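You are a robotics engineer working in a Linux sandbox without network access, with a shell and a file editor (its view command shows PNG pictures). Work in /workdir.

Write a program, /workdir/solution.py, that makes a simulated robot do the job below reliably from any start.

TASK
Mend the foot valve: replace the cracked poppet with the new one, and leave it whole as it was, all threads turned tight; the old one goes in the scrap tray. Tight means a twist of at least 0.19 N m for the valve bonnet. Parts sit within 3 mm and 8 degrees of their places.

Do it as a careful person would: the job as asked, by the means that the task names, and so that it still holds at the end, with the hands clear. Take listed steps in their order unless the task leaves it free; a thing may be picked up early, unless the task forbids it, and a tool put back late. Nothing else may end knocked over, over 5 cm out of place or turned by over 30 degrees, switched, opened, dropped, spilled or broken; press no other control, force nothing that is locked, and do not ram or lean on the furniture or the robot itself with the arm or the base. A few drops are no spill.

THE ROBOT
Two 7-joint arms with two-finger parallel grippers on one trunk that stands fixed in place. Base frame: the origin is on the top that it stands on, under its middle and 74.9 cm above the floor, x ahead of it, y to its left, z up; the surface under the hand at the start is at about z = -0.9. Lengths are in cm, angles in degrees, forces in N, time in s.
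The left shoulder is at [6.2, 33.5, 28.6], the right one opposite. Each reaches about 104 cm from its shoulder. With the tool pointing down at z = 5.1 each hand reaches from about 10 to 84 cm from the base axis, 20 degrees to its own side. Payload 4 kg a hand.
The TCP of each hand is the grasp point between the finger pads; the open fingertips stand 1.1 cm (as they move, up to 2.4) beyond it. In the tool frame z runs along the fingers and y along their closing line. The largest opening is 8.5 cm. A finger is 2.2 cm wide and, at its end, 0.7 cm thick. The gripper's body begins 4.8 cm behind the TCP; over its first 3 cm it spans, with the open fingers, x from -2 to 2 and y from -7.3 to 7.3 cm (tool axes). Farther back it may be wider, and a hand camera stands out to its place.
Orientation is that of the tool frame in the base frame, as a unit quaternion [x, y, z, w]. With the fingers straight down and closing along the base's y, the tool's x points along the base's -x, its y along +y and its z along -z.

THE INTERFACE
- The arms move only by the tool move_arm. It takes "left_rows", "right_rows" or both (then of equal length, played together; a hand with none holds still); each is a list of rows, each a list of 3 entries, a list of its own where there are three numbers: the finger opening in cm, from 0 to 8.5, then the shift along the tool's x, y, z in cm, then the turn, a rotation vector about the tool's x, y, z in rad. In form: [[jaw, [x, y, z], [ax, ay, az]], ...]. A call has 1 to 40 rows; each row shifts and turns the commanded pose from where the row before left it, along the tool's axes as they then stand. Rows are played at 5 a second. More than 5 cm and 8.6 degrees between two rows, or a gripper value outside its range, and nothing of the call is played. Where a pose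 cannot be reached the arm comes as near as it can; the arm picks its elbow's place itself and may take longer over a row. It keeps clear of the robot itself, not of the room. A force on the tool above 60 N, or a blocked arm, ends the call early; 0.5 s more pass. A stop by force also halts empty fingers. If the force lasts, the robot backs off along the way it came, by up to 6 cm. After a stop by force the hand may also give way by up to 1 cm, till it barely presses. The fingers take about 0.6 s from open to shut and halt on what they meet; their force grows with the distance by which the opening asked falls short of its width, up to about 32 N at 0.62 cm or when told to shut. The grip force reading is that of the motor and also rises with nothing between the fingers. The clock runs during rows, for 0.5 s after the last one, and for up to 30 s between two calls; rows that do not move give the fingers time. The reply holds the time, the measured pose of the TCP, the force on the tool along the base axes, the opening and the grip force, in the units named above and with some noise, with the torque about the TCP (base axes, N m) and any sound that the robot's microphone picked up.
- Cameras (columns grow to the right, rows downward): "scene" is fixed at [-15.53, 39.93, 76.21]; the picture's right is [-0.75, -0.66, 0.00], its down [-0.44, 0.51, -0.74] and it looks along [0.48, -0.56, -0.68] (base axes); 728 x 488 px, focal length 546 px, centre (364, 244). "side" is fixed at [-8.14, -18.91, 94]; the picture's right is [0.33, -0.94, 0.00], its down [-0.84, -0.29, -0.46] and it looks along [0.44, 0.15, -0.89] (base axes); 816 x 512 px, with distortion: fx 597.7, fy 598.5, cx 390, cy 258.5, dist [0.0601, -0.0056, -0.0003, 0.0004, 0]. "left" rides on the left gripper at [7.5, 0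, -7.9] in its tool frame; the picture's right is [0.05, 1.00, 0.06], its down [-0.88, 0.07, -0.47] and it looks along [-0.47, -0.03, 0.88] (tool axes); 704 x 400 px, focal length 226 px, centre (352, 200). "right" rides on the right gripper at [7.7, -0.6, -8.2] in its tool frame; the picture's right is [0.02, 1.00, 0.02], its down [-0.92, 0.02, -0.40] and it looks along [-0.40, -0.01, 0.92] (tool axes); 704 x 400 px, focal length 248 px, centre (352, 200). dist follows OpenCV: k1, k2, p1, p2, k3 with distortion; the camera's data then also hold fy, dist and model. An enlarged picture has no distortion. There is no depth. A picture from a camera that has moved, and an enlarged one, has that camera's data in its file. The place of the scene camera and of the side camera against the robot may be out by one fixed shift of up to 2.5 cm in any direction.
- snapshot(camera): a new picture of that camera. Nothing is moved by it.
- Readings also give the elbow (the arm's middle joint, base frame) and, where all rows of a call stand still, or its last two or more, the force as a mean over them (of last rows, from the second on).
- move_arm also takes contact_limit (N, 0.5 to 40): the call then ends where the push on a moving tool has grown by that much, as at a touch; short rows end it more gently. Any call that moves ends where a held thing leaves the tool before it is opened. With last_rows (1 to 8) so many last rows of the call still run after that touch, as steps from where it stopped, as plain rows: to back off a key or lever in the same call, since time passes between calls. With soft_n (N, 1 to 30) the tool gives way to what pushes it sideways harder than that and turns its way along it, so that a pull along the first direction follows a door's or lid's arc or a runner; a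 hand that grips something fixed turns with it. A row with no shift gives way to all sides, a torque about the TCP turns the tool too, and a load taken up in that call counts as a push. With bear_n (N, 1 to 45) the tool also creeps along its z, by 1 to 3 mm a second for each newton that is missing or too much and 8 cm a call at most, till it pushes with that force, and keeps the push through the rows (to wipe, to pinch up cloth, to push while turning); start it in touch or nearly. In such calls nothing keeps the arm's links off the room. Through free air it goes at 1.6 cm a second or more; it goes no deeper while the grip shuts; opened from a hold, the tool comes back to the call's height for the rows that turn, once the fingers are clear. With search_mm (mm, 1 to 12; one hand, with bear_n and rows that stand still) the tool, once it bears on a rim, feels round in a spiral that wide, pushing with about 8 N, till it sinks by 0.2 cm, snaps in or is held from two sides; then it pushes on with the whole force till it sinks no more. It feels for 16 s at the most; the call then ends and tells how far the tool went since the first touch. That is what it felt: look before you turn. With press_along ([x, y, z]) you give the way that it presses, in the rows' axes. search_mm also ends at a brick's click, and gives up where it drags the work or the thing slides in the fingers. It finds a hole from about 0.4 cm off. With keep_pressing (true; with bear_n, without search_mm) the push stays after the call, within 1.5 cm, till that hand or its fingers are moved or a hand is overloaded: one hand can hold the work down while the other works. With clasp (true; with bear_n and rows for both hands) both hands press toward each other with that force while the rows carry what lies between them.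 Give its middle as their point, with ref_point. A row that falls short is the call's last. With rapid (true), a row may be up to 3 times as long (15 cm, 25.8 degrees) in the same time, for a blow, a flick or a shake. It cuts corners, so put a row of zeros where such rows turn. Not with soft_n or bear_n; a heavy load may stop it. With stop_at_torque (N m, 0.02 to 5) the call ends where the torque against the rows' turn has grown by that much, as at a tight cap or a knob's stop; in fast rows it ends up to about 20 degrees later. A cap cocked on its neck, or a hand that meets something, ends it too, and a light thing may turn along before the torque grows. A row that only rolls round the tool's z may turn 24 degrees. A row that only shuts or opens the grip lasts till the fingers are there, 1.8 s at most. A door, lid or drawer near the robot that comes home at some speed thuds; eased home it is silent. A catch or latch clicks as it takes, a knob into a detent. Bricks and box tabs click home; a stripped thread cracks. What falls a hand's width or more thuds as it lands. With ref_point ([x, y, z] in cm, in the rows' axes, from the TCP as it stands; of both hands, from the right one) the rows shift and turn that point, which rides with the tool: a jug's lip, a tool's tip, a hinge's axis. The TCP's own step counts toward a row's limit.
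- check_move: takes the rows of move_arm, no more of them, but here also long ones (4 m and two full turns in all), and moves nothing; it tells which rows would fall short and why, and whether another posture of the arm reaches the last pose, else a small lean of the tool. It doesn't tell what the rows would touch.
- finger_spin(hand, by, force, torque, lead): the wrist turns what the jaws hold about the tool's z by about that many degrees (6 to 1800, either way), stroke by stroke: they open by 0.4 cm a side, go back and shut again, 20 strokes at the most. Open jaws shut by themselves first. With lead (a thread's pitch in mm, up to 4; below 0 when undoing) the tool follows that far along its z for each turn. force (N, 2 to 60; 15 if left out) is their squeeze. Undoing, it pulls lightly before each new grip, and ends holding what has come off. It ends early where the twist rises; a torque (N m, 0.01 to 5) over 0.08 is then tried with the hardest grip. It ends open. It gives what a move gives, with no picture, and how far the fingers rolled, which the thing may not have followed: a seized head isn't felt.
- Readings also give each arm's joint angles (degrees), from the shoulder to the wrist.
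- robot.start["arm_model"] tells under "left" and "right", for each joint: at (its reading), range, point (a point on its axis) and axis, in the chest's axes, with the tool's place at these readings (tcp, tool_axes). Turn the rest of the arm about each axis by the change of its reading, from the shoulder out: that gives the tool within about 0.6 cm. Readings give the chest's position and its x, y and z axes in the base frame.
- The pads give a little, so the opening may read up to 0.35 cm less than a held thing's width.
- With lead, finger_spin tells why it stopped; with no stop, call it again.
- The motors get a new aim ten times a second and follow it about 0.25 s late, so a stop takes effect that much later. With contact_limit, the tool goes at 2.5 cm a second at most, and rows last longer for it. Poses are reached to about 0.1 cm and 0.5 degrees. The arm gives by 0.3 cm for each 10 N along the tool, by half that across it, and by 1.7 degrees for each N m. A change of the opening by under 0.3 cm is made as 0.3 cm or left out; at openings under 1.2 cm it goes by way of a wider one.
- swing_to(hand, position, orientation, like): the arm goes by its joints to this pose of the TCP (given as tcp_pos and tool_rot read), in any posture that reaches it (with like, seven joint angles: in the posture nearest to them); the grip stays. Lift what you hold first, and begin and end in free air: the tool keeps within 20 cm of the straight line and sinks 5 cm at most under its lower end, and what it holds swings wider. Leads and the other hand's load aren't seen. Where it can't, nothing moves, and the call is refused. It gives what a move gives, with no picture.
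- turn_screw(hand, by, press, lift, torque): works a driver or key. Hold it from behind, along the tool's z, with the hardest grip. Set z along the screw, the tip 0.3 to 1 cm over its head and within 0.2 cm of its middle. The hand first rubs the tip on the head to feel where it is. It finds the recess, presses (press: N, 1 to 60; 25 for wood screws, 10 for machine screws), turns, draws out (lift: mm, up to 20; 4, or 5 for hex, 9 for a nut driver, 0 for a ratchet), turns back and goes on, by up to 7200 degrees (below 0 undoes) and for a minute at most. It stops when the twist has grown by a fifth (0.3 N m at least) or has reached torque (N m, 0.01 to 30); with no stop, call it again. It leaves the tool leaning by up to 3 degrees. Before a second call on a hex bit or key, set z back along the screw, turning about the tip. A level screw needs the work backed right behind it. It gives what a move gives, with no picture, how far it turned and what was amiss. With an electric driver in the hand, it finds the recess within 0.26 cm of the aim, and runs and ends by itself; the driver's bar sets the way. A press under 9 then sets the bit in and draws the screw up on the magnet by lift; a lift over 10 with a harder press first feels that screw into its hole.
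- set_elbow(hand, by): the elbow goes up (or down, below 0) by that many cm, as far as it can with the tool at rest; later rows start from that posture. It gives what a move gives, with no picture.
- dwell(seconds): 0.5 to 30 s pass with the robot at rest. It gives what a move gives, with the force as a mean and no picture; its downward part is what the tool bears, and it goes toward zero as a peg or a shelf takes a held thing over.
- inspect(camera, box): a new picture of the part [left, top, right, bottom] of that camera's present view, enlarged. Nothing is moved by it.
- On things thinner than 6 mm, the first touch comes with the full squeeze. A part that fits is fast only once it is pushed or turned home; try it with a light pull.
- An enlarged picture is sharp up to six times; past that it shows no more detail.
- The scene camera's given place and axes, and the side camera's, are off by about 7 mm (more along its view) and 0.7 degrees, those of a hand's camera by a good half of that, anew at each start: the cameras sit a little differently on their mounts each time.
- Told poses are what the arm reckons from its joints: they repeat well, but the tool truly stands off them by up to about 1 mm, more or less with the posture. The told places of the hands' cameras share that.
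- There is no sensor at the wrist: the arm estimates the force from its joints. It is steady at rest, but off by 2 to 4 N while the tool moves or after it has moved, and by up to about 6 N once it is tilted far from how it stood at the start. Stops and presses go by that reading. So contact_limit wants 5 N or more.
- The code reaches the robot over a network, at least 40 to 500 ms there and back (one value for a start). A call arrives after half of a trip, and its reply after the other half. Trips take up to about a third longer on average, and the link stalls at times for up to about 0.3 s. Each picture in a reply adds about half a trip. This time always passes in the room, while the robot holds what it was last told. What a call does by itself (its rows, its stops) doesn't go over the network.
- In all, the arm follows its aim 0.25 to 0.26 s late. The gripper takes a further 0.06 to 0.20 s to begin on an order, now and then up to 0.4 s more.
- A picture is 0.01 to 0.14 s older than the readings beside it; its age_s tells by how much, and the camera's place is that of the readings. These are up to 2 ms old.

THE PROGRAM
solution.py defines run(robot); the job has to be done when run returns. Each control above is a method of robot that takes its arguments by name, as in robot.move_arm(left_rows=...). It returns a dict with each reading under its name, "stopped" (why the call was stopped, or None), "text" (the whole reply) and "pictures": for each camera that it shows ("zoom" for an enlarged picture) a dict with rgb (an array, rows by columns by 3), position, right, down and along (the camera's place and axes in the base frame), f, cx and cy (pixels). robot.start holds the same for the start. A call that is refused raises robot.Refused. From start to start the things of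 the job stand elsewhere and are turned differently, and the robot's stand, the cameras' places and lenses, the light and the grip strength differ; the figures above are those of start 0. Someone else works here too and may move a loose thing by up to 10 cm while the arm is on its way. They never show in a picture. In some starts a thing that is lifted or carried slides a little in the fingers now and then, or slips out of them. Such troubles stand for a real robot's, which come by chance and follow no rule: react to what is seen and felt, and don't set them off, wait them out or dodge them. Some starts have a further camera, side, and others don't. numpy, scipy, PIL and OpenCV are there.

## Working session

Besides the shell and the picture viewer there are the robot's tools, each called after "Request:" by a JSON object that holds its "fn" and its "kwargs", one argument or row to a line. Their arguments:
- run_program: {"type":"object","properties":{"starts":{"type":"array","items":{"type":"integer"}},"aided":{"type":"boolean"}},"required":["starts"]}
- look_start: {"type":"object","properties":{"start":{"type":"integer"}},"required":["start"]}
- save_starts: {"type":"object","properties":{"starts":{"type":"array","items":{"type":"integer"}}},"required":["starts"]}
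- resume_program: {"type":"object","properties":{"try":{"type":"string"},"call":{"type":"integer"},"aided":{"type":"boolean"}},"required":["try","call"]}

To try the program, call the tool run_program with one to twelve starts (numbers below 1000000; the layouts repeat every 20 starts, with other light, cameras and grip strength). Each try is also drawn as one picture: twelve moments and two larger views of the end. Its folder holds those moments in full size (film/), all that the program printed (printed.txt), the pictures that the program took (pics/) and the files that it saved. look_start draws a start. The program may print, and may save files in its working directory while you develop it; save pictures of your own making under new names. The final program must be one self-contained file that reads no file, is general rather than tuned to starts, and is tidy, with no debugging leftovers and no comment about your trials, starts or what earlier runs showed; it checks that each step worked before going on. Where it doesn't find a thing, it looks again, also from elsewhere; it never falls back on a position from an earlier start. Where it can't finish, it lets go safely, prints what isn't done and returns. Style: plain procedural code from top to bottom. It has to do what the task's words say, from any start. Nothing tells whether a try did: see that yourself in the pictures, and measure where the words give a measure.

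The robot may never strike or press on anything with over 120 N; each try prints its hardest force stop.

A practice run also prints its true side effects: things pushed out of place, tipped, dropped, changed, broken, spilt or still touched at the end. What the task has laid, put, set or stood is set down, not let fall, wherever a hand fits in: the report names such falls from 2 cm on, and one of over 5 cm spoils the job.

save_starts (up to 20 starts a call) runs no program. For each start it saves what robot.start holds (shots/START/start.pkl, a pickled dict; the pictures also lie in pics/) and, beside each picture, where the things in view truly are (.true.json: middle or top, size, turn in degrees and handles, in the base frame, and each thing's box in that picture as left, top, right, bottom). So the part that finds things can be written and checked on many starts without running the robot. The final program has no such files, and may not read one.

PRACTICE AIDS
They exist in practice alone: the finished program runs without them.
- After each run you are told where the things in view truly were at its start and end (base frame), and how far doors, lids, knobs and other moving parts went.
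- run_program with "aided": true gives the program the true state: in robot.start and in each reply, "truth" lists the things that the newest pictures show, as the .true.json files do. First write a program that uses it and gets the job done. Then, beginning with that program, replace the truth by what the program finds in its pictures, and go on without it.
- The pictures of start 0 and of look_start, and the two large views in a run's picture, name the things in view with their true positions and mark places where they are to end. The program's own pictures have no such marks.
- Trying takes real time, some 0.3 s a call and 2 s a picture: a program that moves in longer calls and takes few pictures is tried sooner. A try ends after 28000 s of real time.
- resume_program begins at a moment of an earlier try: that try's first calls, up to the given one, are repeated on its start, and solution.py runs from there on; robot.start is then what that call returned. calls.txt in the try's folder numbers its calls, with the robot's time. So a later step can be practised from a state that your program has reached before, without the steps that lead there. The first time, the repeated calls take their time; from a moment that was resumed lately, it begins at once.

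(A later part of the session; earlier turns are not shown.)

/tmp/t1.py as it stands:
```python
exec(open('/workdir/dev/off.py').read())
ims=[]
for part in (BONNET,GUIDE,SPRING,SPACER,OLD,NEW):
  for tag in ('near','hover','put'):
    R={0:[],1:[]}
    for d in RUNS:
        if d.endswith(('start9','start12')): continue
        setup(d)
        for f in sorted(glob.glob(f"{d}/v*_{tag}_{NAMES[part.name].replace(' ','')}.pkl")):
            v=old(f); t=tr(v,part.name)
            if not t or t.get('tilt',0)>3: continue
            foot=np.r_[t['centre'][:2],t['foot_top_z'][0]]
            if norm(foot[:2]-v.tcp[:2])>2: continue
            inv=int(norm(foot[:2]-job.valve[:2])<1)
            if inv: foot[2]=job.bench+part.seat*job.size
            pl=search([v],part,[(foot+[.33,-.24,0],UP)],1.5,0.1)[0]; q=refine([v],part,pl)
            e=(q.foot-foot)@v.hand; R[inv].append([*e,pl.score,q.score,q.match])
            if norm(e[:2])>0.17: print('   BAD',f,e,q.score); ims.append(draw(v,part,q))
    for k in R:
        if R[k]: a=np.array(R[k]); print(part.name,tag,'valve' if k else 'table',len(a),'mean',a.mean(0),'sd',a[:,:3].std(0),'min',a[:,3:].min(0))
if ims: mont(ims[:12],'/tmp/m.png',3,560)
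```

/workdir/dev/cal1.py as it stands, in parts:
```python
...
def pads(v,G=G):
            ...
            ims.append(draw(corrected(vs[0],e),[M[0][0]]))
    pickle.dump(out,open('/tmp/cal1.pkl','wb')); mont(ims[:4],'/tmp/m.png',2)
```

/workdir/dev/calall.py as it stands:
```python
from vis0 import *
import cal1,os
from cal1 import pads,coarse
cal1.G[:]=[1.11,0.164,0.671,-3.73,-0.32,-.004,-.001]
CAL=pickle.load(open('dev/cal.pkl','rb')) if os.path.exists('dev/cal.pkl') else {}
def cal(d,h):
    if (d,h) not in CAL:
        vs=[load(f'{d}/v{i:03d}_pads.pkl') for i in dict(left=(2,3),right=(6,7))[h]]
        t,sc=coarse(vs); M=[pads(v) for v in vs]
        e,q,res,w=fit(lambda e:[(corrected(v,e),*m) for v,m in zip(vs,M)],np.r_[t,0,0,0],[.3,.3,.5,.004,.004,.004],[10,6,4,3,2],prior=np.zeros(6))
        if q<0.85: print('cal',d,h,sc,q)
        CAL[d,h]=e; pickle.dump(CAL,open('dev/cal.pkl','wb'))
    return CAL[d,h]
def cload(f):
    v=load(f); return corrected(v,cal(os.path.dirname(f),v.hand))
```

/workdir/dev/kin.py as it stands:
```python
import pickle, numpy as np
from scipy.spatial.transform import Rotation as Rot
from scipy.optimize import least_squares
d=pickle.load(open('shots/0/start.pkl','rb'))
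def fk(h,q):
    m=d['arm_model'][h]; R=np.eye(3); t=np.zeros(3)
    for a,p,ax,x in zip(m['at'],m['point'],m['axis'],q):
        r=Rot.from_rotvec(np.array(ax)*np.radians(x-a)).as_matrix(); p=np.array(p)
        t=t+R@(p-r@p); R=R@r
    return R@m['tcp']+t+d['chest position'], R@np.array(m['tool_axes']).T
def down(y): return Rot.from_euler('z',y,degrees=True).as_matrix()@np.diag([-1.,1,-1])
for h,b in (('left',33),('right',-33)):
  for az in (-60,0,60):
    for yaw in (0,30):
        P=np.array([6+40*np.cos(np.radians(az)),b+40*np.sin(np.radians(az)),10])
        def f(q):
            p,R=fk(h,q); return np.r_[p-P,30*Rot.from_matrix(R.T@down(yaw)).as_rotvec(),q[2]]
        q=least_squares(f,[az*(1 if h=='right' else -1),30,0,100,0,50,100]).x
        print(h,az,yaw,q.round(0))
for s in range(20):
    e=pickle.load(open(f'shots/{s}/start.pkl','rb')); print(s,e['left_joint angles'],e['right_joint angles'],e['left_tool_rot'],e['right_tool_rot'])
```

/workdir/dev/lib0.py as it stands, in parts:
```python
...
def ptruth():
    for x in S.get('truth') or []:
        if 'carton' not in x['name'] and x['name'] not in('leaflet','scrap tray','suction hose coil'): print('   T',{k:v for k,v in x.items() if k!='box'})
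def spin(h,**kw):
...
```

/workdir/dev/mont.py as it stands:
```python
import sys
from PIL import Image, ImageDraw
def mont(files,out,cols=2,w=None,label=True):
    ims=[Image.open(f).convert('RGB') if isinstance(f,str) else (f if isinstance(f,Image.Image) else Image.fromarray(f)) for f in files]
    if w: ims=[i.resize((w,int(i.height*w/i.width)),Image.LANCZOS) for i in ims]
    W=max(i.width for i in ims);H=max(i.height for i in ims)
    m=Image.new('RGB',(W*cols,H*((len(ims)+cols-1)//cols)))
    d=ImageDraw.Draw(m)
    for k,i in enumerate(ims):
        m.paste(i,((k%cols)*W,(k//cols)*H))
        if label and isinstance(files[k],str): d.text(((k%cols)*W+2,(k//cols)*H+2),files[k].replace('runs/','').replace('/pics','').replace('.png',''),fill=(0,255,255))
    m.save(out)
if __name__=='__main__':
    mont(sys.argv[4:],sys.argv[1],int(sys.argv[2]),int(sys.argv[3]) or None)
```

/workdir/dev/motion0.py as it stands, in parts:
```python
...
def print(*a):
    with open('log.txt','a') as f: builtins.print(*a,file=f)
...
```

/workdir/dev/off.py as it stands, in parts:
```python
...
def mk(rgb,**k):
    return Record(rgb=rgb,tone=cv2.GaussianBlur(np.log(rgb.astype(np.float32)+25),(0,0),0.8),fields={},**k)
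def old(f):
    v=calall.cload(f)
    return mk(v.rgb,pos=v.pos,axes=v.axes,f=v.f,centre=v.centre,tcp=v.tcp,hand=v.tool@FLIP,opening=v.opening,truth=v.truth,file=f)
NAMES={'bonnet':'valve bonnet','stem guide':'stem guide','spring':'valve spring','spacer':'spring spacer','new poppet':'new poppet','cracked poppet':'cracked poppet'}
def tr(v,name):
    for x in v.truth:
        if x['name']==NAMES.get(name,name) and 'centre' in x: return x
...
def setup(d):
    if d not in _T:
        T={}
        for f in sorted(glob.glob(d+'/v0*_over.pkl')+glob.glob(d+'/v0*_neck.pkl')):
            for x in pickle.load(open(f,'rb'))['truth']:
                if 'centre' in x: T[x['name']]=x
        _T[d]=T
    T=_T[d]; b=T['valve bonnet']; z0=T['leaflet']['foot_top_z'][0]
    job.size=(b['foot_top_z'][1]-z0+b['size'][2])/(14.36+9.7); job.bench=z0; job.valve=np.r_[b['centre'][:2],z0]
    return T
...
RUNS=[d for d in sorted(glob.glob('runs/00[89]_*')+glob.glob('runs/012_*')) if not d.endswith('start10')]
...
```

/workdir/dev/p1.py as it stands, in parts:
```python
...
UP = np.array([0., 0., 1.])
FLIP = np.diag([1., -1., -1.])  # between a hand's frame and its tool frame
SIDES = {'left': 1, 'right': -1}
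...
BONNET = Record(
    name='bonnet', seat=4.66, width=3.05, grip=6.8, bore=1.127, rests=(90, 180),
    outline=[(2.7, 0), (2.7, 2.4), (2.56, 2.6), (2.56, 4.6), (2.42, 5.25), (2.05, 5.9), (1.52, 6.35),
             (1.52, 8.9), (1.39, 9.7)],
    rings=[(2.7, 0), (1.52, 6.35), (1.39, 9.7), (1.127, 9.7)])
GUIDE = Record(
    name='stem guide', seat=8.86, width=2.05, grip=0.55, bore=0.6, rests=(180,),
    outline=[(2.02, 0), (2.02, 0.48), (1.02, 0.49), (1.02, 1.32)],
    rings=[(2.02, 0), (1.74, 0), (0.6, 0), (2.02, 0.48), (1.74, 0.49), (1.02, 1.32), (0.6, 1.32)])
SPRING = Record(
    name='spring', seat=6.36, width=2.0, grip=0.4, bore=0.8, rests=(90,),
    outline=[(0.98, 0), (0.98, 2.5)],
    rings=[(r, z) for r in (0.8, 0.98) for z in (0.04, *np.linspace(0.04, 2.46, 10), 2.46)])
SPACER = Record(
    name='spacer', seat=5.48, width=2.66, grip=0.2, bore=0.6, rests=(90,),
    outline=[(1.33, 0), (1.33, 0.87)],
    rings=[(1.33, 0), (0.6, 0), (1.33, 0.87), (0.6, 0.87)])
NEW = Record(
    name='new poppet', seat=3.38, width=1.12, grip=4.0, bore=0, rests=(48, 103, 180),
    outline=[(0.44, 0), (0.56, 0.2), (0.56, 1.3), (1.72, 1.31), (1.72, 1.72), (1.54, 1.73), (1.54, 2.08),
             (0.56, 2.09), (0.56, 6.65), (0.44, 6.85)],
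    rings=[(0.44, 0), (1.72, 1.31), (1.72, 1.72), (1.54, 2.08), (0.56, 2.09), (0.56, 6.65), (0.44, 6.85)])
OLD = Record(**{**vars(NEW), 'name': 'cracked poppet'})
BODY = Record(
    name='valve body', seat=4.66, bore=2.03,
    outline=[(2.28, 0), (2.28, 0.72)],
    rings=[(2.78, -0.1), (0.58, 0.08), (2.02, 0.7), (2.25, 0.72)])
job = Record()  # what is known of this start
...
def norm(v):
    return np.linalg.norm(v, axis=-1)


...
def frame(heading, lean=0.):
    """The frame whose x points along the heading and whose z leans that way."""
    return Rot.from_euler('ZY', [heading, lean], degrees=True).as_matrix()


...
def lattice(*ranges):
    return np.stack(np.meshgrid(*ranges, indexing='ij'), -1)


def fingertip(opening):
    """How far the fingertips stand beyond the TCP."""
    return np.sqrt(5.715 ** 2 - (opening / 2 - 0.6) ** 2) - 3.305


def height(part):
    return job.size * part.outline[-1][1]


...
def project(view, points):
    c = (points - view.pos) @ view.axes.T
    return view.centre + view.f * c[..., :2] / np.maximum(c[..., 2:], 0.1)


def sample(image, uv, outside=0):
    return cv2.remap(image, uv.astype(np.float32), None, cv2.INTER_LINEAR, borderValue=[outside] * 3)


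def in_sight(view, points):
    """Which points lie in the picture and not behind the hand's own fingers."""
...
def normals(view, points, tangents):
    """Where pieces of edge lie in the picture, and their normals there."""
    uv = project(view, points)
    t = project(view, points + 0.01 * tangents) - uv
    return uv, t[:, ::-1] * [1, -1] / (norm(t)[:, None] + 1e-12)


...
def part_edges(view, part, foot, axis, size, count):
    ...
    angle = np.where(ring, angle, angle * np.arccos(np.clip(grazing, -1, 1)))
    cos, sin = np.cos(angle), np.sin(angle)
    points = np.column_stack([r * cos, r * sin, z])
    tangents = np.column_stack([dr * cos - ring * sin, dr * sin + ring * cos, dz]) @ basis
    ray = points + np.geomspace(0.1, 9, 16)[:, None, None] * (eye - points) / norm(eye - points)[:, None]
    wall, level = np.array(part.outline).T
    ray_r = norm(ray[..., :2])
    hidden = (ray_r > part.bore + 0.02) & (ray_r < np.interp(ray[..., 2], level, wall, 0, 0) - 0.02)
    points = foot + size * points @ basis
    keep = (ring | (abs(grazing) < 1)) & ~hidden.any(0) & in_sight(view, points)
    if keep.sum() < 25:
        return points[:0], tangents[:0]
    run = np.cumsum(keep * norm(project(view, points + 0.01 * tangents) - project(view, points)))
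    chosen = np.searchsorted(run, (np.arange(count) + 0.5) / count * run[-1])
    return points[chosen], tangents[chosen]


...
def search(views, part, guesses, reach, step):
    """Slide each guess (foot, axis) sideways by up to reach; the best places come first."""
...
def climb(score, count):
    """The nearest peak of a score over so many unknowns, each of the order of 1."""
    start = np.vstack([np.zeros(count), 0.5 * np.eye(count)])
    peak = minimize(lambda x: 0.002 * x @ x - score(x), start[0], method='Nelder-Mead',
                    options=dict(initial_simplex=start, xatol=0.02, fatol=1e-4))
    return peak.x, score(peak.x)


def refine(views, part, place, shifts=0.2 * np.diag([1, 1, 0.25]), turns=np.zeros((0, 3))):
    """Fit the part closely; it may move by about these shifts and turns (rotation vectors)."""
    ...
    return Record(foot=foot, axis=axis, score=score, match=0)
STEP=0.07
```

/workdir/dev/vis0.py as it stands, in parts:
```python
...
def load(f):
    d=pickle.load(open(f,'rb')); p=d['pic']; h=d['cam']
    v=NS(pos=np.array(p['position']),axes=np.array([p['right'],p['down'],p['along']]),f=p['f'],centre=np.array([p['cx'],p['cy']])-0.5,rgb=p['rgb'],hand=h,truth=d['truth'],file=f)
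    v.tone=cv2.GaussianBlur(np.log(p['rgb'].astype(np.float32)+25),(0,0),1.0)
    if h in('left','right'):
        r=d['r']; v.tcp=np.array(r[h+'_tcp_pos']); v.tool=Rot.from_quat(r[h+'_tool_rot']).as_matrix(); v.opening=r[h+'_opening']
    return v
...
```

```bash
cd /workdir && python - <<'EOF'
s=open('dev/p1.py').read()
s=s.replace("""[(2.7, 0), (2.7, 2.4), (2.56, 2.6), (2.56, 4.6), (2.42, 5.25), (2.05, 5.9), (1.52, 6.35),
             (1.52, 8.9), (1.39, 9.7)],""","""[(2.78, 0), (2.7, 4.5), (2.48, 5.3), (2.05, 5.95), (1.53, 6.35), (1.52, 8.9), (1.39, 9.7)],""")
s=s.replace("STEP=0.07\n",'''STEP=0.07


def pad_edges(view):
    """Points and tangents round the light side faces of the two finger pads."""
    points, tangents = [], []
    strokes = [((0.164, 3.6), (0.164, 0.6), 12), ((0.671, 1.5), (0.671, 3.6), 8), ((0.6, 3.73), (0.24, 3.73), 5)]
    for side in (-1, 1):
        for *ends, count in strokes:
            a, b = (np.array([1.11, side * (view.opening / 2 + y), z - fingertip(view.opening)]) for y, z in ends)
            points += list(np.linspace(a, b, count))
            tangents += [side * (b - a)] * count
    return view.tcp + points @ view.hand.T, tangents @ view.hand.T


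def mount_error(views):
    """How far a hand camera sits off its told place (in its own axes), by where it sees the pads."""
    models = []
    for view in views:
        slope = np.dstack(np.gradient(cv2.GaussianBlur(view.tone.mean(2), (0, 0), 1.5))[::-1])
        points, tangents = pad_edges(view)
        models.append((view, points, normals(view, points, tangents)[1], slope / np.hypot(norm(slope), 0.02)[..., None]))

    def score(errors):
        return np.mean([(sample(slope, project(view, points - (errors @ view.axes)[:, None])) * normal).sum(2).mean(1)
                        for view, points, normal, slope in models], 0)

    across = np.arange(-1.4, 1.4, 0.04)
    errors = lattice(across, across, np.arange(-2.4, 2.4, 0.1)).reshape(len(across), -1, 3)
    rough = errors.reshape(-1, 3)[np.argmax([score(row) for row in errors])]
    x, match = climb(lambda x: score(rough + 0.05 * x[None])[0], 3)
    return rough + 0.05 * x, match
''')
open('dev/p1.py','w').write(s)
s=open('dev/off.py').read()
a=s.index("def old(f)"); b=s.index("NAMES=")
s=s[:a]+'''def raw(f):
    v=calall.load(f)
    return mk(v.rgb,pos=v.pos,axes=v.axes,f=v.f,centre=v.centre,tcp=v.tcp,hand=v.tool@FLIP,opening=v.opening,truth=v.truth,file=f,cam=v.hand)
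CAL2=pickle.load(open('dev/cal2.pkl','rb')) if os.path.exists('dev/cal2.pkl') else {}
def cal2(d,h):
    if (d,h) not in CAL2:
        CAL2[d,h]=mount_error([raw(f'{d}/v{i:03d}_pads.pkl') for i in dict(left=(2,3),right=(6,7))[h]]); pickle.dump(CAL2,open('dev/cal2.pkl','wb'))
    return CAL2[d,h]
def old(f):
    v=raw(f); v.pos=v.pos+cal2(os.path.dirname(f),v.cam)[0]@v.axes; return v
'''+s[b:]
open('dev/off.py','w').write(s)
EOF
cat > /tmp/t4.py <<'EOF'
exec(open('/workdir/dev/off.py').read())
A=[]
for d in RUNS:
    for h in SIDES:
        t=time.time(); e,m=cal2(d,h); e0=calall.cal(d,h); v=raw(f"{d}/v00{2 if h=='left' else 6}_pads.pkl")
        c=v.axes@(pad_edges(v)[0].mean(0)-v.pos); eq=c-Rot.from_rotvec(e0[3:]).as_matrix()@(c-e0[:3])
        A.append([*(e-eq),m,*np.degrees(e0[3:])])
A=np.array(A); print(A.mean(0),A.std(0),A.min(0),A.max(0),time.time()-t)
EOF
python /tmp/t4.py; python /tmp/t1.py | grep -v -E "BAD|put|spring.*valve"
```

```text
cal runs/009_start9 right 0.9344763920246426 0.8097561
[-0.    0.    0.    0.96 -0.04 -0.03 -0.02] [0.   0.01 0.02 0.03 0.16 0.15 0.22] [-0.01 -0.01 -0.03  0.85 -0.36 -0.41 -0.46] [0.01 0.03 0.04 0.99 0.35 0.38 0.52] 1.8531508445739746
bonnet near table 16 mean [0.05 0.01 0.04 0.84 0.88 0.  ] sd [0.06 0.05 0.03] min [0.79 0.86 0.  ]
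bonnet near valve 18 mean [ 0.03 -0.    0.05  0.75  0.79  0.  ] sd [0.05 0.04 0.04] min [0.66 0.74 0.  ]
bonnet hover table 16 mean [0.04 0.01 0.03 0.84 0.85 0.  ] sd [0.07 0.05 0.03] min [0.8 0.8 0. ]
bonnet hover valve 18 mean [ 0.03 -0.    0.04  0.77  0.77  0.  ] sd [0.05 0.05 0.03] min [0.71 0.7  0.  ]
stem guide near table 16 mean [ 0.03 -0.01  0.01  0.82  0.85  0.  ] sd [0.07 0.05 0.01] min [0.77 0.79 0.  ]
stem guide near valve 18 mean [ 0.02  0.01 -0.01  0.78  0.83  0.  ] sd [0.07 0.04 0.03] min [0.72 0.79 0.  ]
stem guide hover table 17 mean [ 0.01  0.   -0.    0.82  0.85  0.  ] sd [0.1  0.06 0.01] min [0.76 0.78 0.  ]
stem guide hover valve 18 mean [ 0.01 -0.   -0.01  0.72  0.77  0.  ] sd [0.06 0.04 0.03] min [0.64 0.69 0.  ]
spring near table 17 mean [ 0.06 -0.03 -0.    0.7   0.71  0.  ] sd [0.04 0.05 0.01] min [0.65 0.68 0.  ]
spring hover table 18 mean [-0.03 -0.02  0.    0.72  0.7   0.  ] sd [0.07 0.07 0.01] min [0.63 0.63 0.  ]
spacer near table 18 mean [ 0.02 -0.01 -0.01  0.86  0.86  0.  ] sd [0.05 0.04 0.02] min [0.78 0.78 0.  ]
spacer near valve 18 mean [ 0.01 -0.01 -0.    0.64  0.66  0.  ] sd [0.07 0.03 0.01] min [0.56 0.6  0.  ]
spacer hover table 18 mean [ 0.01 -0.01 -0.    0.88  0.89  0.  ] sd [0.08 0.06 0.01] min [0.8 0.8 0. ]
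spacer hover valve 18 mean [ 0.   -0.    0.01  0.66  0.66  0.  ] sd [0.07 0.04 0.01] min [0.58 0.6  0.  ]
cracked poppet near valve 18 mean [-0.04 -0.    0.02  0.78  0.81  0.  ] sd [0.05 0.03 0.03] min [0.74 0.78 0.  ]
cracked poppet hover valve 18 mean [-0.03 -0.01  0.02  0.74  0.76  0.  ] sd [0.06 0.04 0.02] min [0.7  0.72 0.  ]
new poppet near table 18 mean [-0.01 -0.01 -0.01  0.84  0.87  0.  ] sd [0.06 0.04 0.02] min [0.79 0.85 0.  ]
new poppet hover table 18 mean [ 0.   -0.   -0.01  0.81  0.83  0.  ] sd [0.08 0.05 0.02] min [0.75 0.78 0.  ]
```

```bash
cd /workdir
cat > /tmp/t5.py <<'EOF'
exec(open('/workdir/dev/off.py').read())
for d in RUNS:
    T=setup(d); vs=[old(f) for f in sorted(glob.glob(d+'/v00?_over.pkl'))]; s=job.size; job.size=1; t=time.time()
    spots=lattice(np.arange(2,50,6.),np.arange(-42,43,6.),[0.]).reshape(-1,3)
    r=search(vs,BONNET,[(p+(z+4.66)*UP,UP) for p in spots for z in(-1.2,0.)],3,0.5); t1=time.time()-t
    good=[p for p in r if norm(p.foot[:2]-job.valve[:2])<2]; bad=[p for p in r if norm(p.foot[:2]-job.valve[:2])>2]
    job.size=s; N=np.array(T['new poppet']['centre']); t=time.time()
    r=search(vs,NEW,[(p+(z+job.bench)*UP,UP) for p in spots for z in(0,0.8)],3,0.3)
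    g2=[p for p in r if norm(p.foot[:2]-N[:2])<2]; b2=[p for p in r if norm(p.foot[:2]-N[:2])>2]
    print(d[5:],'valve %.2f %.2f'%(good[0].score,bad[0].score),(good[0].foot-job.valve)[:2],'poppet %.2f %.2f'%(g2[0].score,b2[0].score),b2[0].foot[:2],'%.1f %.1f'%(t1,time.time()-t))
EOF
python /tmp/t5.py
```

```text
008_start1 valve 0.64 0.36 [-0.3  0.2] poppet 0.56 0.26 [ 41.6 -10.5] 1.6 2.4
009_start0 valve 0.75 0.41 [0.  0.2] poppet 0.57 0.32 [ 43.4 -18.9] 1.4 2.7
009_start2 valve 0.72 0.37 [ 0.1 -0.1] poppet 0.27 0.28 [5.6 0.6] 1.5 2.5
009_start3 valve 0.70 0.27 [0.  0.2] poppet 0.57 0.22 [7.1 4.5] 1.3 2.0
009_start4 valve 0.70 0.25 [ 0.1 -0.1] poppet 0.61 0.25 [ 11.  -28.8] 1.3 2.1
009_start5 valve 0.60 0.33 [-0.2 -0.1] poppet 0.52 0.24 [24.8  9.9] 1.3 1.9
009_start6 valve 0.58 0.31 [-0.3  0.3] poppet 0.30 0.29 [ 6.8 11.1] 1.2 2.0
009_start7 valve 0.71 0.25 [ 0.1 -0.1] poppet 0.51 0.26 [ 27.5 -14.4] 1.3 2.4
009_start8 valve 0.64 0.33 [-0.4 -0.3] poppet 0.58 0.29 [ 45.2 -30.3] 1.3 2.3
009_start9 valve 0.59 0.50 [-0.2  0.3] poppet 0.53 0.32 [ 41.  -43.5] 1.3 2.1
012_start11 valve 0.69 0.29 [-0.3  0. ] poppet 0.45 0.35 [43.4  9.6] 1.3 2.2
012_start12 valve 0.60 0.33 [-0.2 -0.2] poppet 0.57 0.28 [ 35.  -15.9] 1.3 2.1
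012_start14 valve 0.61 0.37 [ 0.1 -0.2] poppet 0.50 0.34 [44. -9.] 1.2 2.0
012_start18 valve 0.62 0.28 [ 0.1 -0.2] poppet 0.44 0.25 [44.3 10.8] 1.2 2.1
012_start19 valve 0.74 0.27 [-0.2  0. ] poppet 0.57 0.22 [23.9 10.2] 1.4 2.2
012_start20 valve 0.55 0.34 [0.  0.2] poppet 0.45 0.24 [11.  29.1] 1.4 2.4
012_start21 valve 0.63 0.36 [ 0.2 -0.3] poppet 0.49 0.26 [ 32.  -11.1] 1.4 2.5
012_start22 valve 0.67 0.39 [ 0.1 -0.1] poppet 0.31 0.28 [41.3  4.5] 1.5 2.4
012_start23 valve 0.68 0.29 [0.  0.2] poppet 0.59 0.22 [ 36.5 -33. ] 1.4 2.4
012_start24 valve 0.75 0.30 [ 0.1 -0.1] poppet 0.50 0.26 [-1.   3.6] 1.4 2.8
012_start27 valve 0.65 0.28 [ 0.6 -0.1] poppet 0.57 0.26 [ 27.8 -14.4] 1.5 2.6
012_start28 valve 0.57 0.29 [0.1 0.2] poppet 0.62 0.29 [ 44.6 -18.9] 1.5 2.3
```

```bash
cd /workdir && cat > dev/p2.py <<'EOF'


# ---------------------------------------------------------------- the bench

CELL = 0.5
BENCH = lattice(np.arange(-12, 66, CELL), np.arange(-60, 60, CELL), [0.])[:, :, 0]


def bare_bench(view):
    """For each cell of the bench: is plain wood all that this view shows there?"""
    cells = BENCH + job.bench * UP
    tone = cv2.GaussianBlur(sample(view.tone, project(view, cells)), (0, 0), 0.6)
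    seen = in_sight(view, cells)
    bare = seen & (abs(BENCH[..., 0] - 22) < 14) & (abs(BENCH[..., 1]) < 40)
    off = tone - np.median(tone[bare], 0)
    bare &= norm(off) < np.percentile(norm(off)[bare], 60)
    for _ in range(8):
        weight = cv2.GaussianBlur(bare.astype(np.float32), (0, 0), 7 / CELL)[..., None] + 1e-6
        off = tone - cv2.GaussianBlur(tone * bare[..., None], (0, 0), 7 / CELL) / weight
        bare = seen & ((off @ np.linalg.inv(np.cov(off[bare].T)) * off).sum(2) < 10)
    odd = (off @ np.linalg.inv(np.cov(off[bare].T)) * off).sum(2) > 14
    return seen & ~ndimage.binary_opening(ndimage.binary_closing(odd), np.ones((3, 3)))


def skyline(views):
    """For each cell of the bench, the height up to which no view shows bare wood behind it."""
    masks = [bare_bench(view).astype(np.float32) for view in views]
    heights = np.zeros(BENCH.shape[:2])
    blocked = heights == 0
    for z in np.arange(0.25, 30, CELL):
        for view, mask in zip(views, masks):
            eye = view.pos - job.bench * UP
            behind = eye + (BENCH + z * UP - eye) * eye[2] / (eye[2] - z)
            blocked &= sample(mask, (behind - BENCH[0, 0])[..., 1::-1] / CELL) < 0.6
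        heights += CELL * blocked
    return heights
EOF
cat > /tmp/t6.py <<'EOF'
exec(open('/workdir/dev/off.py').read())
ims=[]
for d in RUNS+['runs/009_start10']:
    if d.endswith('t10'): job.bench=-0.5
    else: T=setup(d)
    vs=[old(f) for f in sorted(glob.glob(d+'/v00?_over.pkl'))]; t=time.time()
    H=skyline(vs); v=vs[3]
    im=sample(v.rgb,project(v,BENCH+job.bench*UP))
    c=cv2.applyColorMap(np.uint8(np.sqrt(H/30)*255),cv2.COLORMAP_TURBO)[...,::-1]
    im=np.ascontiguousarray(np.hstack([im[::-1,::-1],c[::-1,::-1]])); cv2.putText(im,d[14:],(2,12),0,.45,(255,255,255)); ims.append(im)
print(time.time()-t); mont(ims,'/tmp/m.png',4)
EOF
python /tmp/t6.py
```

```text
0.45789361000061035
```

View /tmp/m.png

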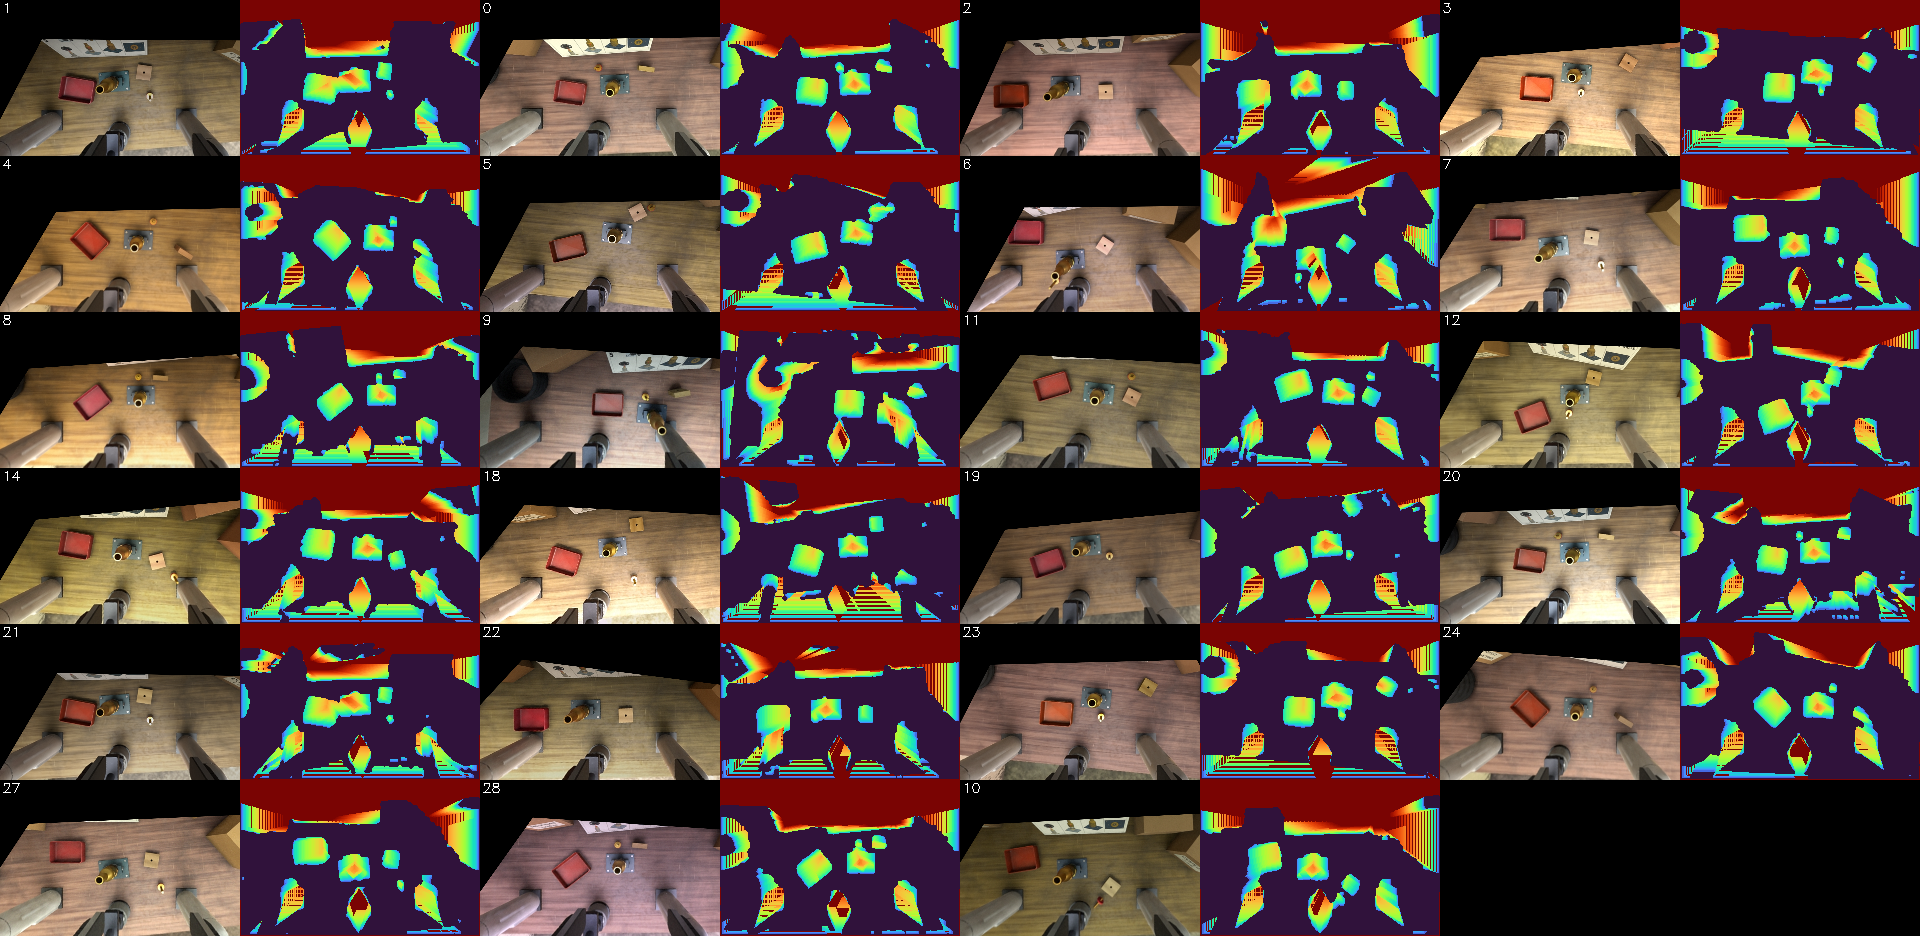

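```bash
cd /workdir && cat > /tmp/t7.py <<'EOF'
exec(open('/workdir/dev/off.py').read())
ims=[]
for d in ['runs/012_start24','runs/009_start4','runs/009_start8','runs/012_start28']:
    T=setup(d); c=np.array(T['poppet block']['centre'])
    for f in sorted(glob.glob(d+'/v00?_over.pkl')):
        v=old(f); G=lattice(c[0]+np.arange(12,-12,-.1),c[1]+np.arange(16,-20,-.1),[job.bench])[:,:,0]
        im=sample(v.rgb,project(v,G)); m=sample(bare_bench(v).astype(np.float32),(G-BENCH[0,0])[...,1::-1]/CELL)>.5
        im[m^ndimage.binary_erosion(m)]=(0,255,0); ims.append(im)
mont(ims,'/tmp/m.png',4)
EOF
python /tmp/t7.py
```

```text
(no output)
```

View /tmp/m.png

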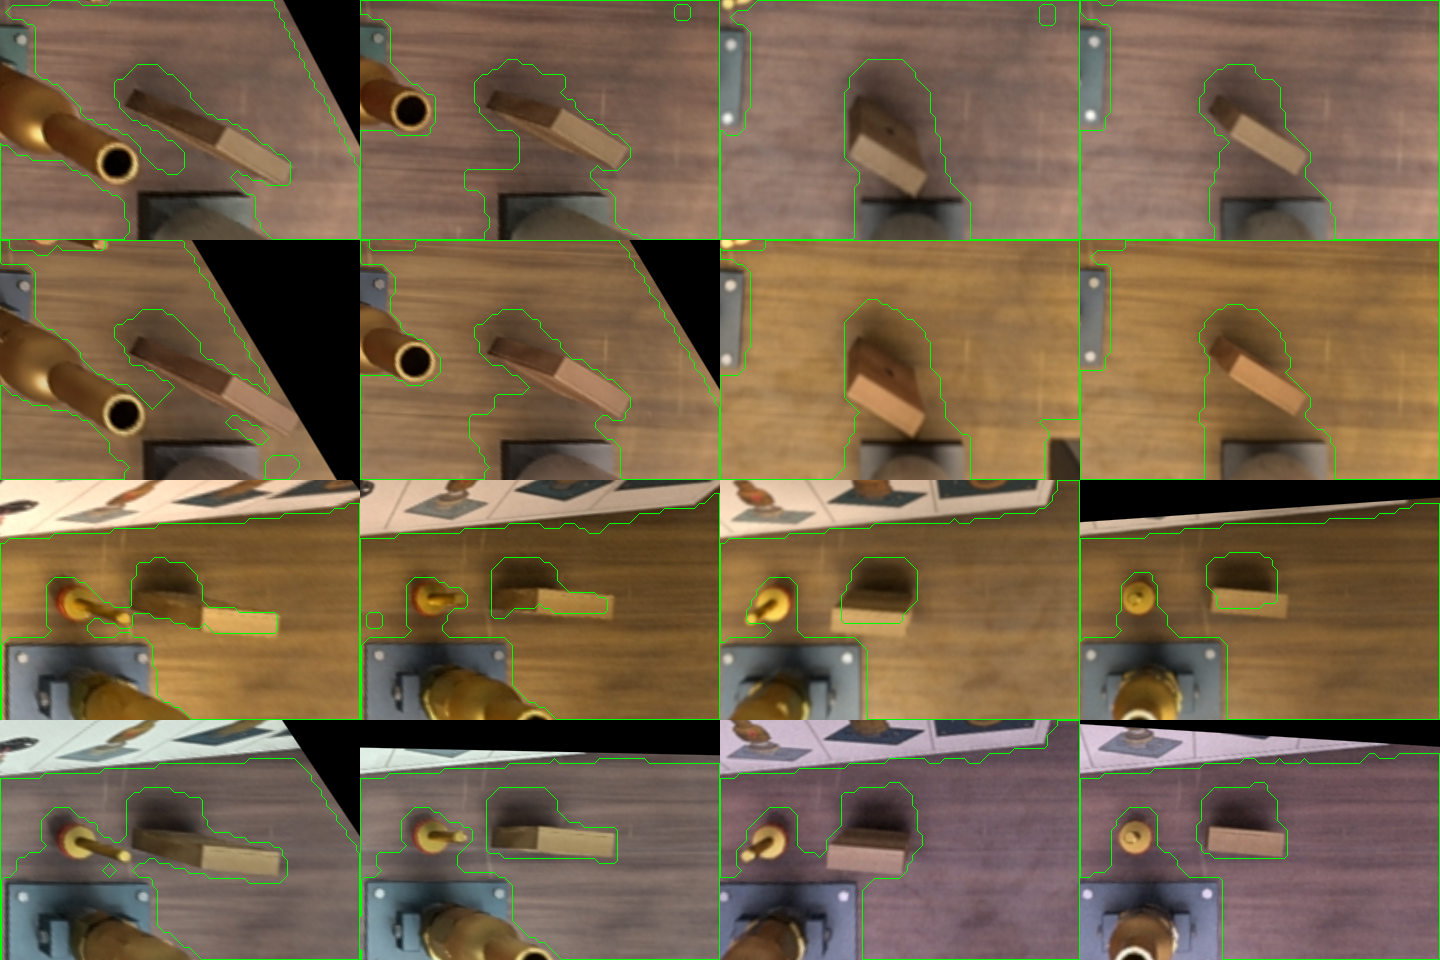

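```bash
cd /workdir && python - <<'EOF'
s=open('dev/p2.py').read()
s=s.replace("""    odd = (off @ np.linalg.inv(np.cov(off[bare].T)) * off).sum(2) > 14
    return seen & ~ndimage.binary_opening(ndimage.binary_closing(odd), np.ones((3, 3)))""","""    off = np.dstack([off, *np.gradient(tone.mean(2))])
    odd = (off @ np.linalg.inv(np.cov(off[bare].T)) * off).sum(2) > 19
    return seen & ~ndimage.binary_opening(ndimage.binary_closing(odd), np.ones((4, 4)))""")
s+='''

def find_tray(views):
    """The cells under the red tray, or None."""
    cells = BENCH + (job.bench + 2.5) * UP
    red = np.full(BENCH.shape[:2], np.nan)
    for view in views:
        redness, seen = sample(view.tone, project(view, cells)) @ [1, -1.25, 0.25], in_sight(view, cells)
        red = np.fmin(red, np.where(seen, redness - np.median(redness[seen & WORK]), np.nan))
    red = np.nan_to_num(red)
    labels, count = ndimage.label(red > 0.45 * ndimage.median_filter(red, 5).max())
    for label in np.argsort(-np.bincount(labels.ravel())[1:])[:3] + 1:
        box = cv2.minAreaRect(np.argwhere(labels == label)[:, ::-1].astype(np.float32))
        if abs(CELL * np.sort(box[1]) - [11, 15]).max() < 2.5:
            return cv2.fillConvexPoly(np.zeros(red.shape), cv2.boxPoints(box).round().astype(int), 1) > 0
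        print(CELL*np.sort(box[1]),end=' ')
'''
s=s.replace("[0.])[:, :, 0]\n","[0.])[:, :, 0]\nWORK = (abs(BENCH[..., 0] - 22) < 14) & (abs(BENCH[..., 1]) < 40)\n").replace("seen & (abs(BENCH[..., 0] - 22) < 14) & (abs(BENCH[..., 1]) < 40)","seen & WORK")
open('dev/p2.py','w').write(s)
s=open('dev/p1.py').read()
s=s.replace("""    points = foot + size * points @ basis
""","""    if part in (GUIDE, SPRING, SPACER) and norm(foot - job.valve - size * part.seat * UP) < 0.6:
        hidden |= (ray_r < 0.56) & (ray[..., 2] < NEW.seat + NEW.outline[-1][1] - part.seat)
    points = foot + size * points @ basis
""").replace("part in (GUIDE, SPRING, SPACER)","0 < part.bore < 1")
open('dev/p1.py','w').write(s)
EOF
cat > /tmp/t8.py <<'EOF'
exec(open('/workdir/dev/off.py').read())
E=[]
for d in RUNS:
    T=setup(d); c=np.array(T['scrap tray']['centre']); vs=[old(f) for f in sorted(glob.glob(d+'/v00?_over.pkl'))]
    for V in [vs,vs[1:2]]+[[old(f)] for f in sorted(glob.glob(d+'/*parked.pkl'))[:1]]:
        m=find_tray(V)
        if m is None: print('NONE',V[0].file,len(V))
        else: E.append(BENCH[m].mean(0)[:2]-c[:2])
print('tray',np.mean(E,0),np.std(E,0),np.abs(E).max(0))
for part in (BONNET,GUIDE,SPRING,SPACER,OLD,NEW):
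    R=[]
    for d in RUNS:
        setup(d)
        for f in sorted(glob.glob(f"{d}/v*_[ho][ev][le][dr]_{NAMES[part.name].replace(' ','')}.pkl")):
            v=old(f); t=tr(v,part.name)
            if not t or t.get('tilt',0)>3 or v.opening<.5 or 'start9' in f: continue
            foot=np.r_[t['centre'][:2],t['foot_top_z'][0]]
            q=refine([v],part,Record(foot=foot+v.hand@[.08,0,0],axis=UP),np.array([[.2],[.05],[.3]])*v.hand.T,0.05*v.hand.T[1:2])
            mid=q.foot+q.axis*height(part)/2-foot-UP*height(part)/2
            R.append([*((q.foot-foot)@v.hand),mid@v.hand[:,0],np.degrees(q.axis@v.hand[:,0]),q.score])
    a=np.array(R); print(part.name,len(a),'mean',a.mean(0),'sd',a.std(0),'min',a[:,-1].min().round(2))
for part,yes,no in((GUIDE,['near_stemguide','put_stemguide'],['near_valvespring','put_valvespring']),(SPRING,['near_valvespring'],['near_springspacer']),(SPRING,['put_valvespring'],['put_springspacer']),(SPACER,['near_springspacer'],['near_crackedpoppet']),(SPACER,['put_springspacer'],['put_newpoppet']),(NEW,['put_newpoppet','near_crackedpoppet'],['seat']),(BODY,['seat'],['put_stemguide'])):
    out=[]
    for tags in(yes,no):
        R=[]
        for d in RUNS:
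            setup(d)
            for f in sum((glob.glob(f'{d}/v*_{t}.pkl') for t in tags),[]):
                v=old(f)
                if norm(v.tcp[:2]-job.valve[:2])>1 or d.endswith(('start9','start12')): continue
                R.append(refine([v],part,search([v],part,[(job.valve+part.seat*job.size*UP,UP)],.3,.1)[0]).score)
        out.append(np.percentile(R,[0,50,100]))
    print(part.name,yes,'present',out[0],'absent',out[1])
EOF
time python /tmp/t8.py
python - <<'EOF' 2>&1 | tail -12
exec(open('/workdir/dev/kin.py').read().split("def down")[0])
np.set_printoptions(precision=1,suppress=True)
for h,sg in(('left',-1),('right',1)):
    for az in(-90,-40,0,40,90):
        p,R=fk(h,[sg*az,-30,70,100,30,100,0]);p2,R2=fk(h,[sg*az,-30,-70,100,-30,100,0]); p3,R3=fk(h,[sg*az,-25,0,65,0,95,0]); print(h,az,p,R[:,2],p2,p3,R3[:,2])
EOF
```

```text
[ 4.5 15.5] NONE runs/009_start6/v035_parked.pkl 1
[14.68 25.61] [ 6.63 11.7 ] tray [0.06 0.04] [0.23 0.21] [0.6  0.64]
bonnet 36 mean [ 0.21 -0.01 -0.01  0.1  -1.3   0.79] sd [0.14 0.04 0.08 0.09 1.23 0.06] min 0.57
stem guide 53 mean [-0.04 -0.01  0.01 -0.03  0.83  0.75] sd [0.07 0.04 0.08 0.06 0.95 0.03] min 0.69
spring 53 mean [-0.09 -0.01 -0.04 -0.03  2.73  0.66] sd [0.09 0.04 0.11 0.08 1.7  0.02] min 0.6
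spacer 57 mean [-0.28 -0.01 -0.3  -0.26  3.22  0.78] sd [0.06 0.05 0.05 0.06 0.77 0.03] min 0.7
cracked poppet 19 mean [-0.03 -0.01 -0.   -0.05 -0.29  0.63] sd [0.09 0.04 0.1  0.08 0.53 0.04] min 0.53
new poppet 38 mean [-0.03 -0.01 -0.04 -0.06 -0.47  0.76] sd [0.08 0.04 0.12 0.09 0.75 0.02] min 0.72
stem guide ['near_stemguide', 'put_stemguide'] present [0.78 0.85 0.91] absent [-0.03  0.23  0.65]
spring ['near_valvespring'] present [0.57 0.64 0.67] absent [0.05 0.15 0.38]
spring ['put_valvespring'] present [0.52 0.61 0.64] absent [0.38 0.46 0.48]
spacer ['near_springspacer'] present [0.81 0.88 0.9 ] absent [0.34 0.42 0.57]
spacer ['put_springspacer'] present [0.71 0.76 0.79] absent [0.41 0.44 0.56]
new poppet ['put_newpoppet', 'near_crackedpoppet'] present [0.78 0.86 0.91] absent [0.33 0.36 0.42]
valve body ['seat'] present [0.95 0.97 0.97] absent [0.54 0.58 0.63]
left -90 [31.7 43.9 35.6] [-0.1  0.1 -1. ] [-18.3  46.   34.4] [ 5.9  8.7 68.9] [-0.  -0.7 -0.7]
left -40 [14.2 59.7 35.6] [-0.2 -0.  -1. ] [-19.6  22.8  34.4] [24.5 17.3 68.9] [ 0.5 -0.5 -0.7]
left 0 [-4.9 58.7 35.6] [-0.1 -0.1 -1. ] [-7.   8.7 34.4] [30.3 32.9 68.9] [ 0.7 -0.  -0.7]
left 40 [-18.9  45.7  35.6] [ 0.  -0.2 -1. ] [11.6  6.  34.4] [24.7 48.5 68.9] [ 0.5  0.5 -0.7]
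left 90 [-19.7  22.1  35.6] [ 0.1 -0.1 -1. ] [30.3 20.  34.4] [ 6.1 57.3 68.9] [ 0.   0.7 -0.7]
right -90 [-19.8 -22.1  35.6] [ 0.1  0.1 -1. ] [ 30.3 -20.   34.4] [  6.1 -57.3  68.9] [-0.  -0.7 -0.7]
right -40 [-18.9 -45.7  35.6] [ 0.   0.2 -1. ] [11.7 -6.  34.4] [ 24.7 -48.5  68.9] [ 0.5 -0.5 -0.7]
right 0 [ -4.9 -58.8  35.6] [-0.1  0.1 -1. ] [-7.  -8.7 34.4] [ 30.3 -32.9  68.9] [ 0.7 -0.  -0.7]
right 40 [ 14.2 -59.7  35.6] [-0.2  0.  -1. ] [-19.6 -22.7  34.4] [ 24.5 -17.3  68.9] [ 0.5  0.5 -0.7]
right 90 [ 31.8 -43.9  35.6] [-0.1 -0.1 -1. ] [-18.3 -46.   34.4] [ 5.9 -8.7 68.9] [ 0.   0.7 -0.7]
real	0m18.885s
user	0m18.410s
sys	0m0.516s
```

```bash
cd /workdir
python - <<'EOF'
import pickle,glob,numpy as np
np.set_printoptions(precision=2,suppress=True,linewidth=200)
K=set();P=[]
for f in glob.glob('shots/*/start.pkl'):
    d=pickle.load(open(f,'rb'))
    K.add(tuple((c,d['pictures'][c]['rgb'].shape[:2],tuple(sorted(set(d['pictures'][c])-{'rgb','position','right','down','along','f','cx','cy'}))) for c in('left','right') if c in d['pictures']))
    P.append([*np.array(d['arm_model']['left']['point'][0])+d['chest position'],*np.array(d['arm_model']['right']['point'][1])+d['chest position'],*d['left_tcp_pos'],*d['right_tcp_pos'],d['pictures']['left']['f'],d['pictures']['right']['f']])
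print(K); print(np.min(P,0),np.max(P,0),sep='\n'); print(d['arm_model']['left']['range'])
for f in ['v001_over','v002_pads','v035_parked','v036_parked']:
    p=pickle.load(open(f'runs/012_start12/{f}.pkl','rb'))['pic']; print(f,p['along'],p['f'],p['cx'],p['cy'])
EOF
python dev/mont.py /tmp/m.png 3 600 runs/012_start21/film/0[3-8]*
```

```text
{(('left', (400, 704), ('age_s',)), ('right', (400, 704), ('age_s',)))}
[  5.98  32.99  15.73   5.61 -33.55  28.56  33.06  -4.57  28.24  29.64 -51.71  28.23 220.3  221.9 ]
[  6.02  33.02  15.77   6.55 -32.7   28.6   54.21  56.18  42.58  45.33   6.84  42.06 276.5  274.7 ]
[[-175.0, 175.0], [-126.0, 126.0], [-175.0, 175.0], [2.0, 145.0], [-175.0, 175.0], [-117.0, 117.0], [-175.0, 175.0]]
v001_over [-0.38 -0.05 -0.92] 228.9 352.0 200.0
v002_pads [-0.38 -0.05 -0.92] 855.8 396.9 -78.5
v035_parked [-0.35  0.   -0.94] 253.1 352.0 200.0
v036_parked [-0.35  0.   -0.94] 553.2 352.0 299.5
```

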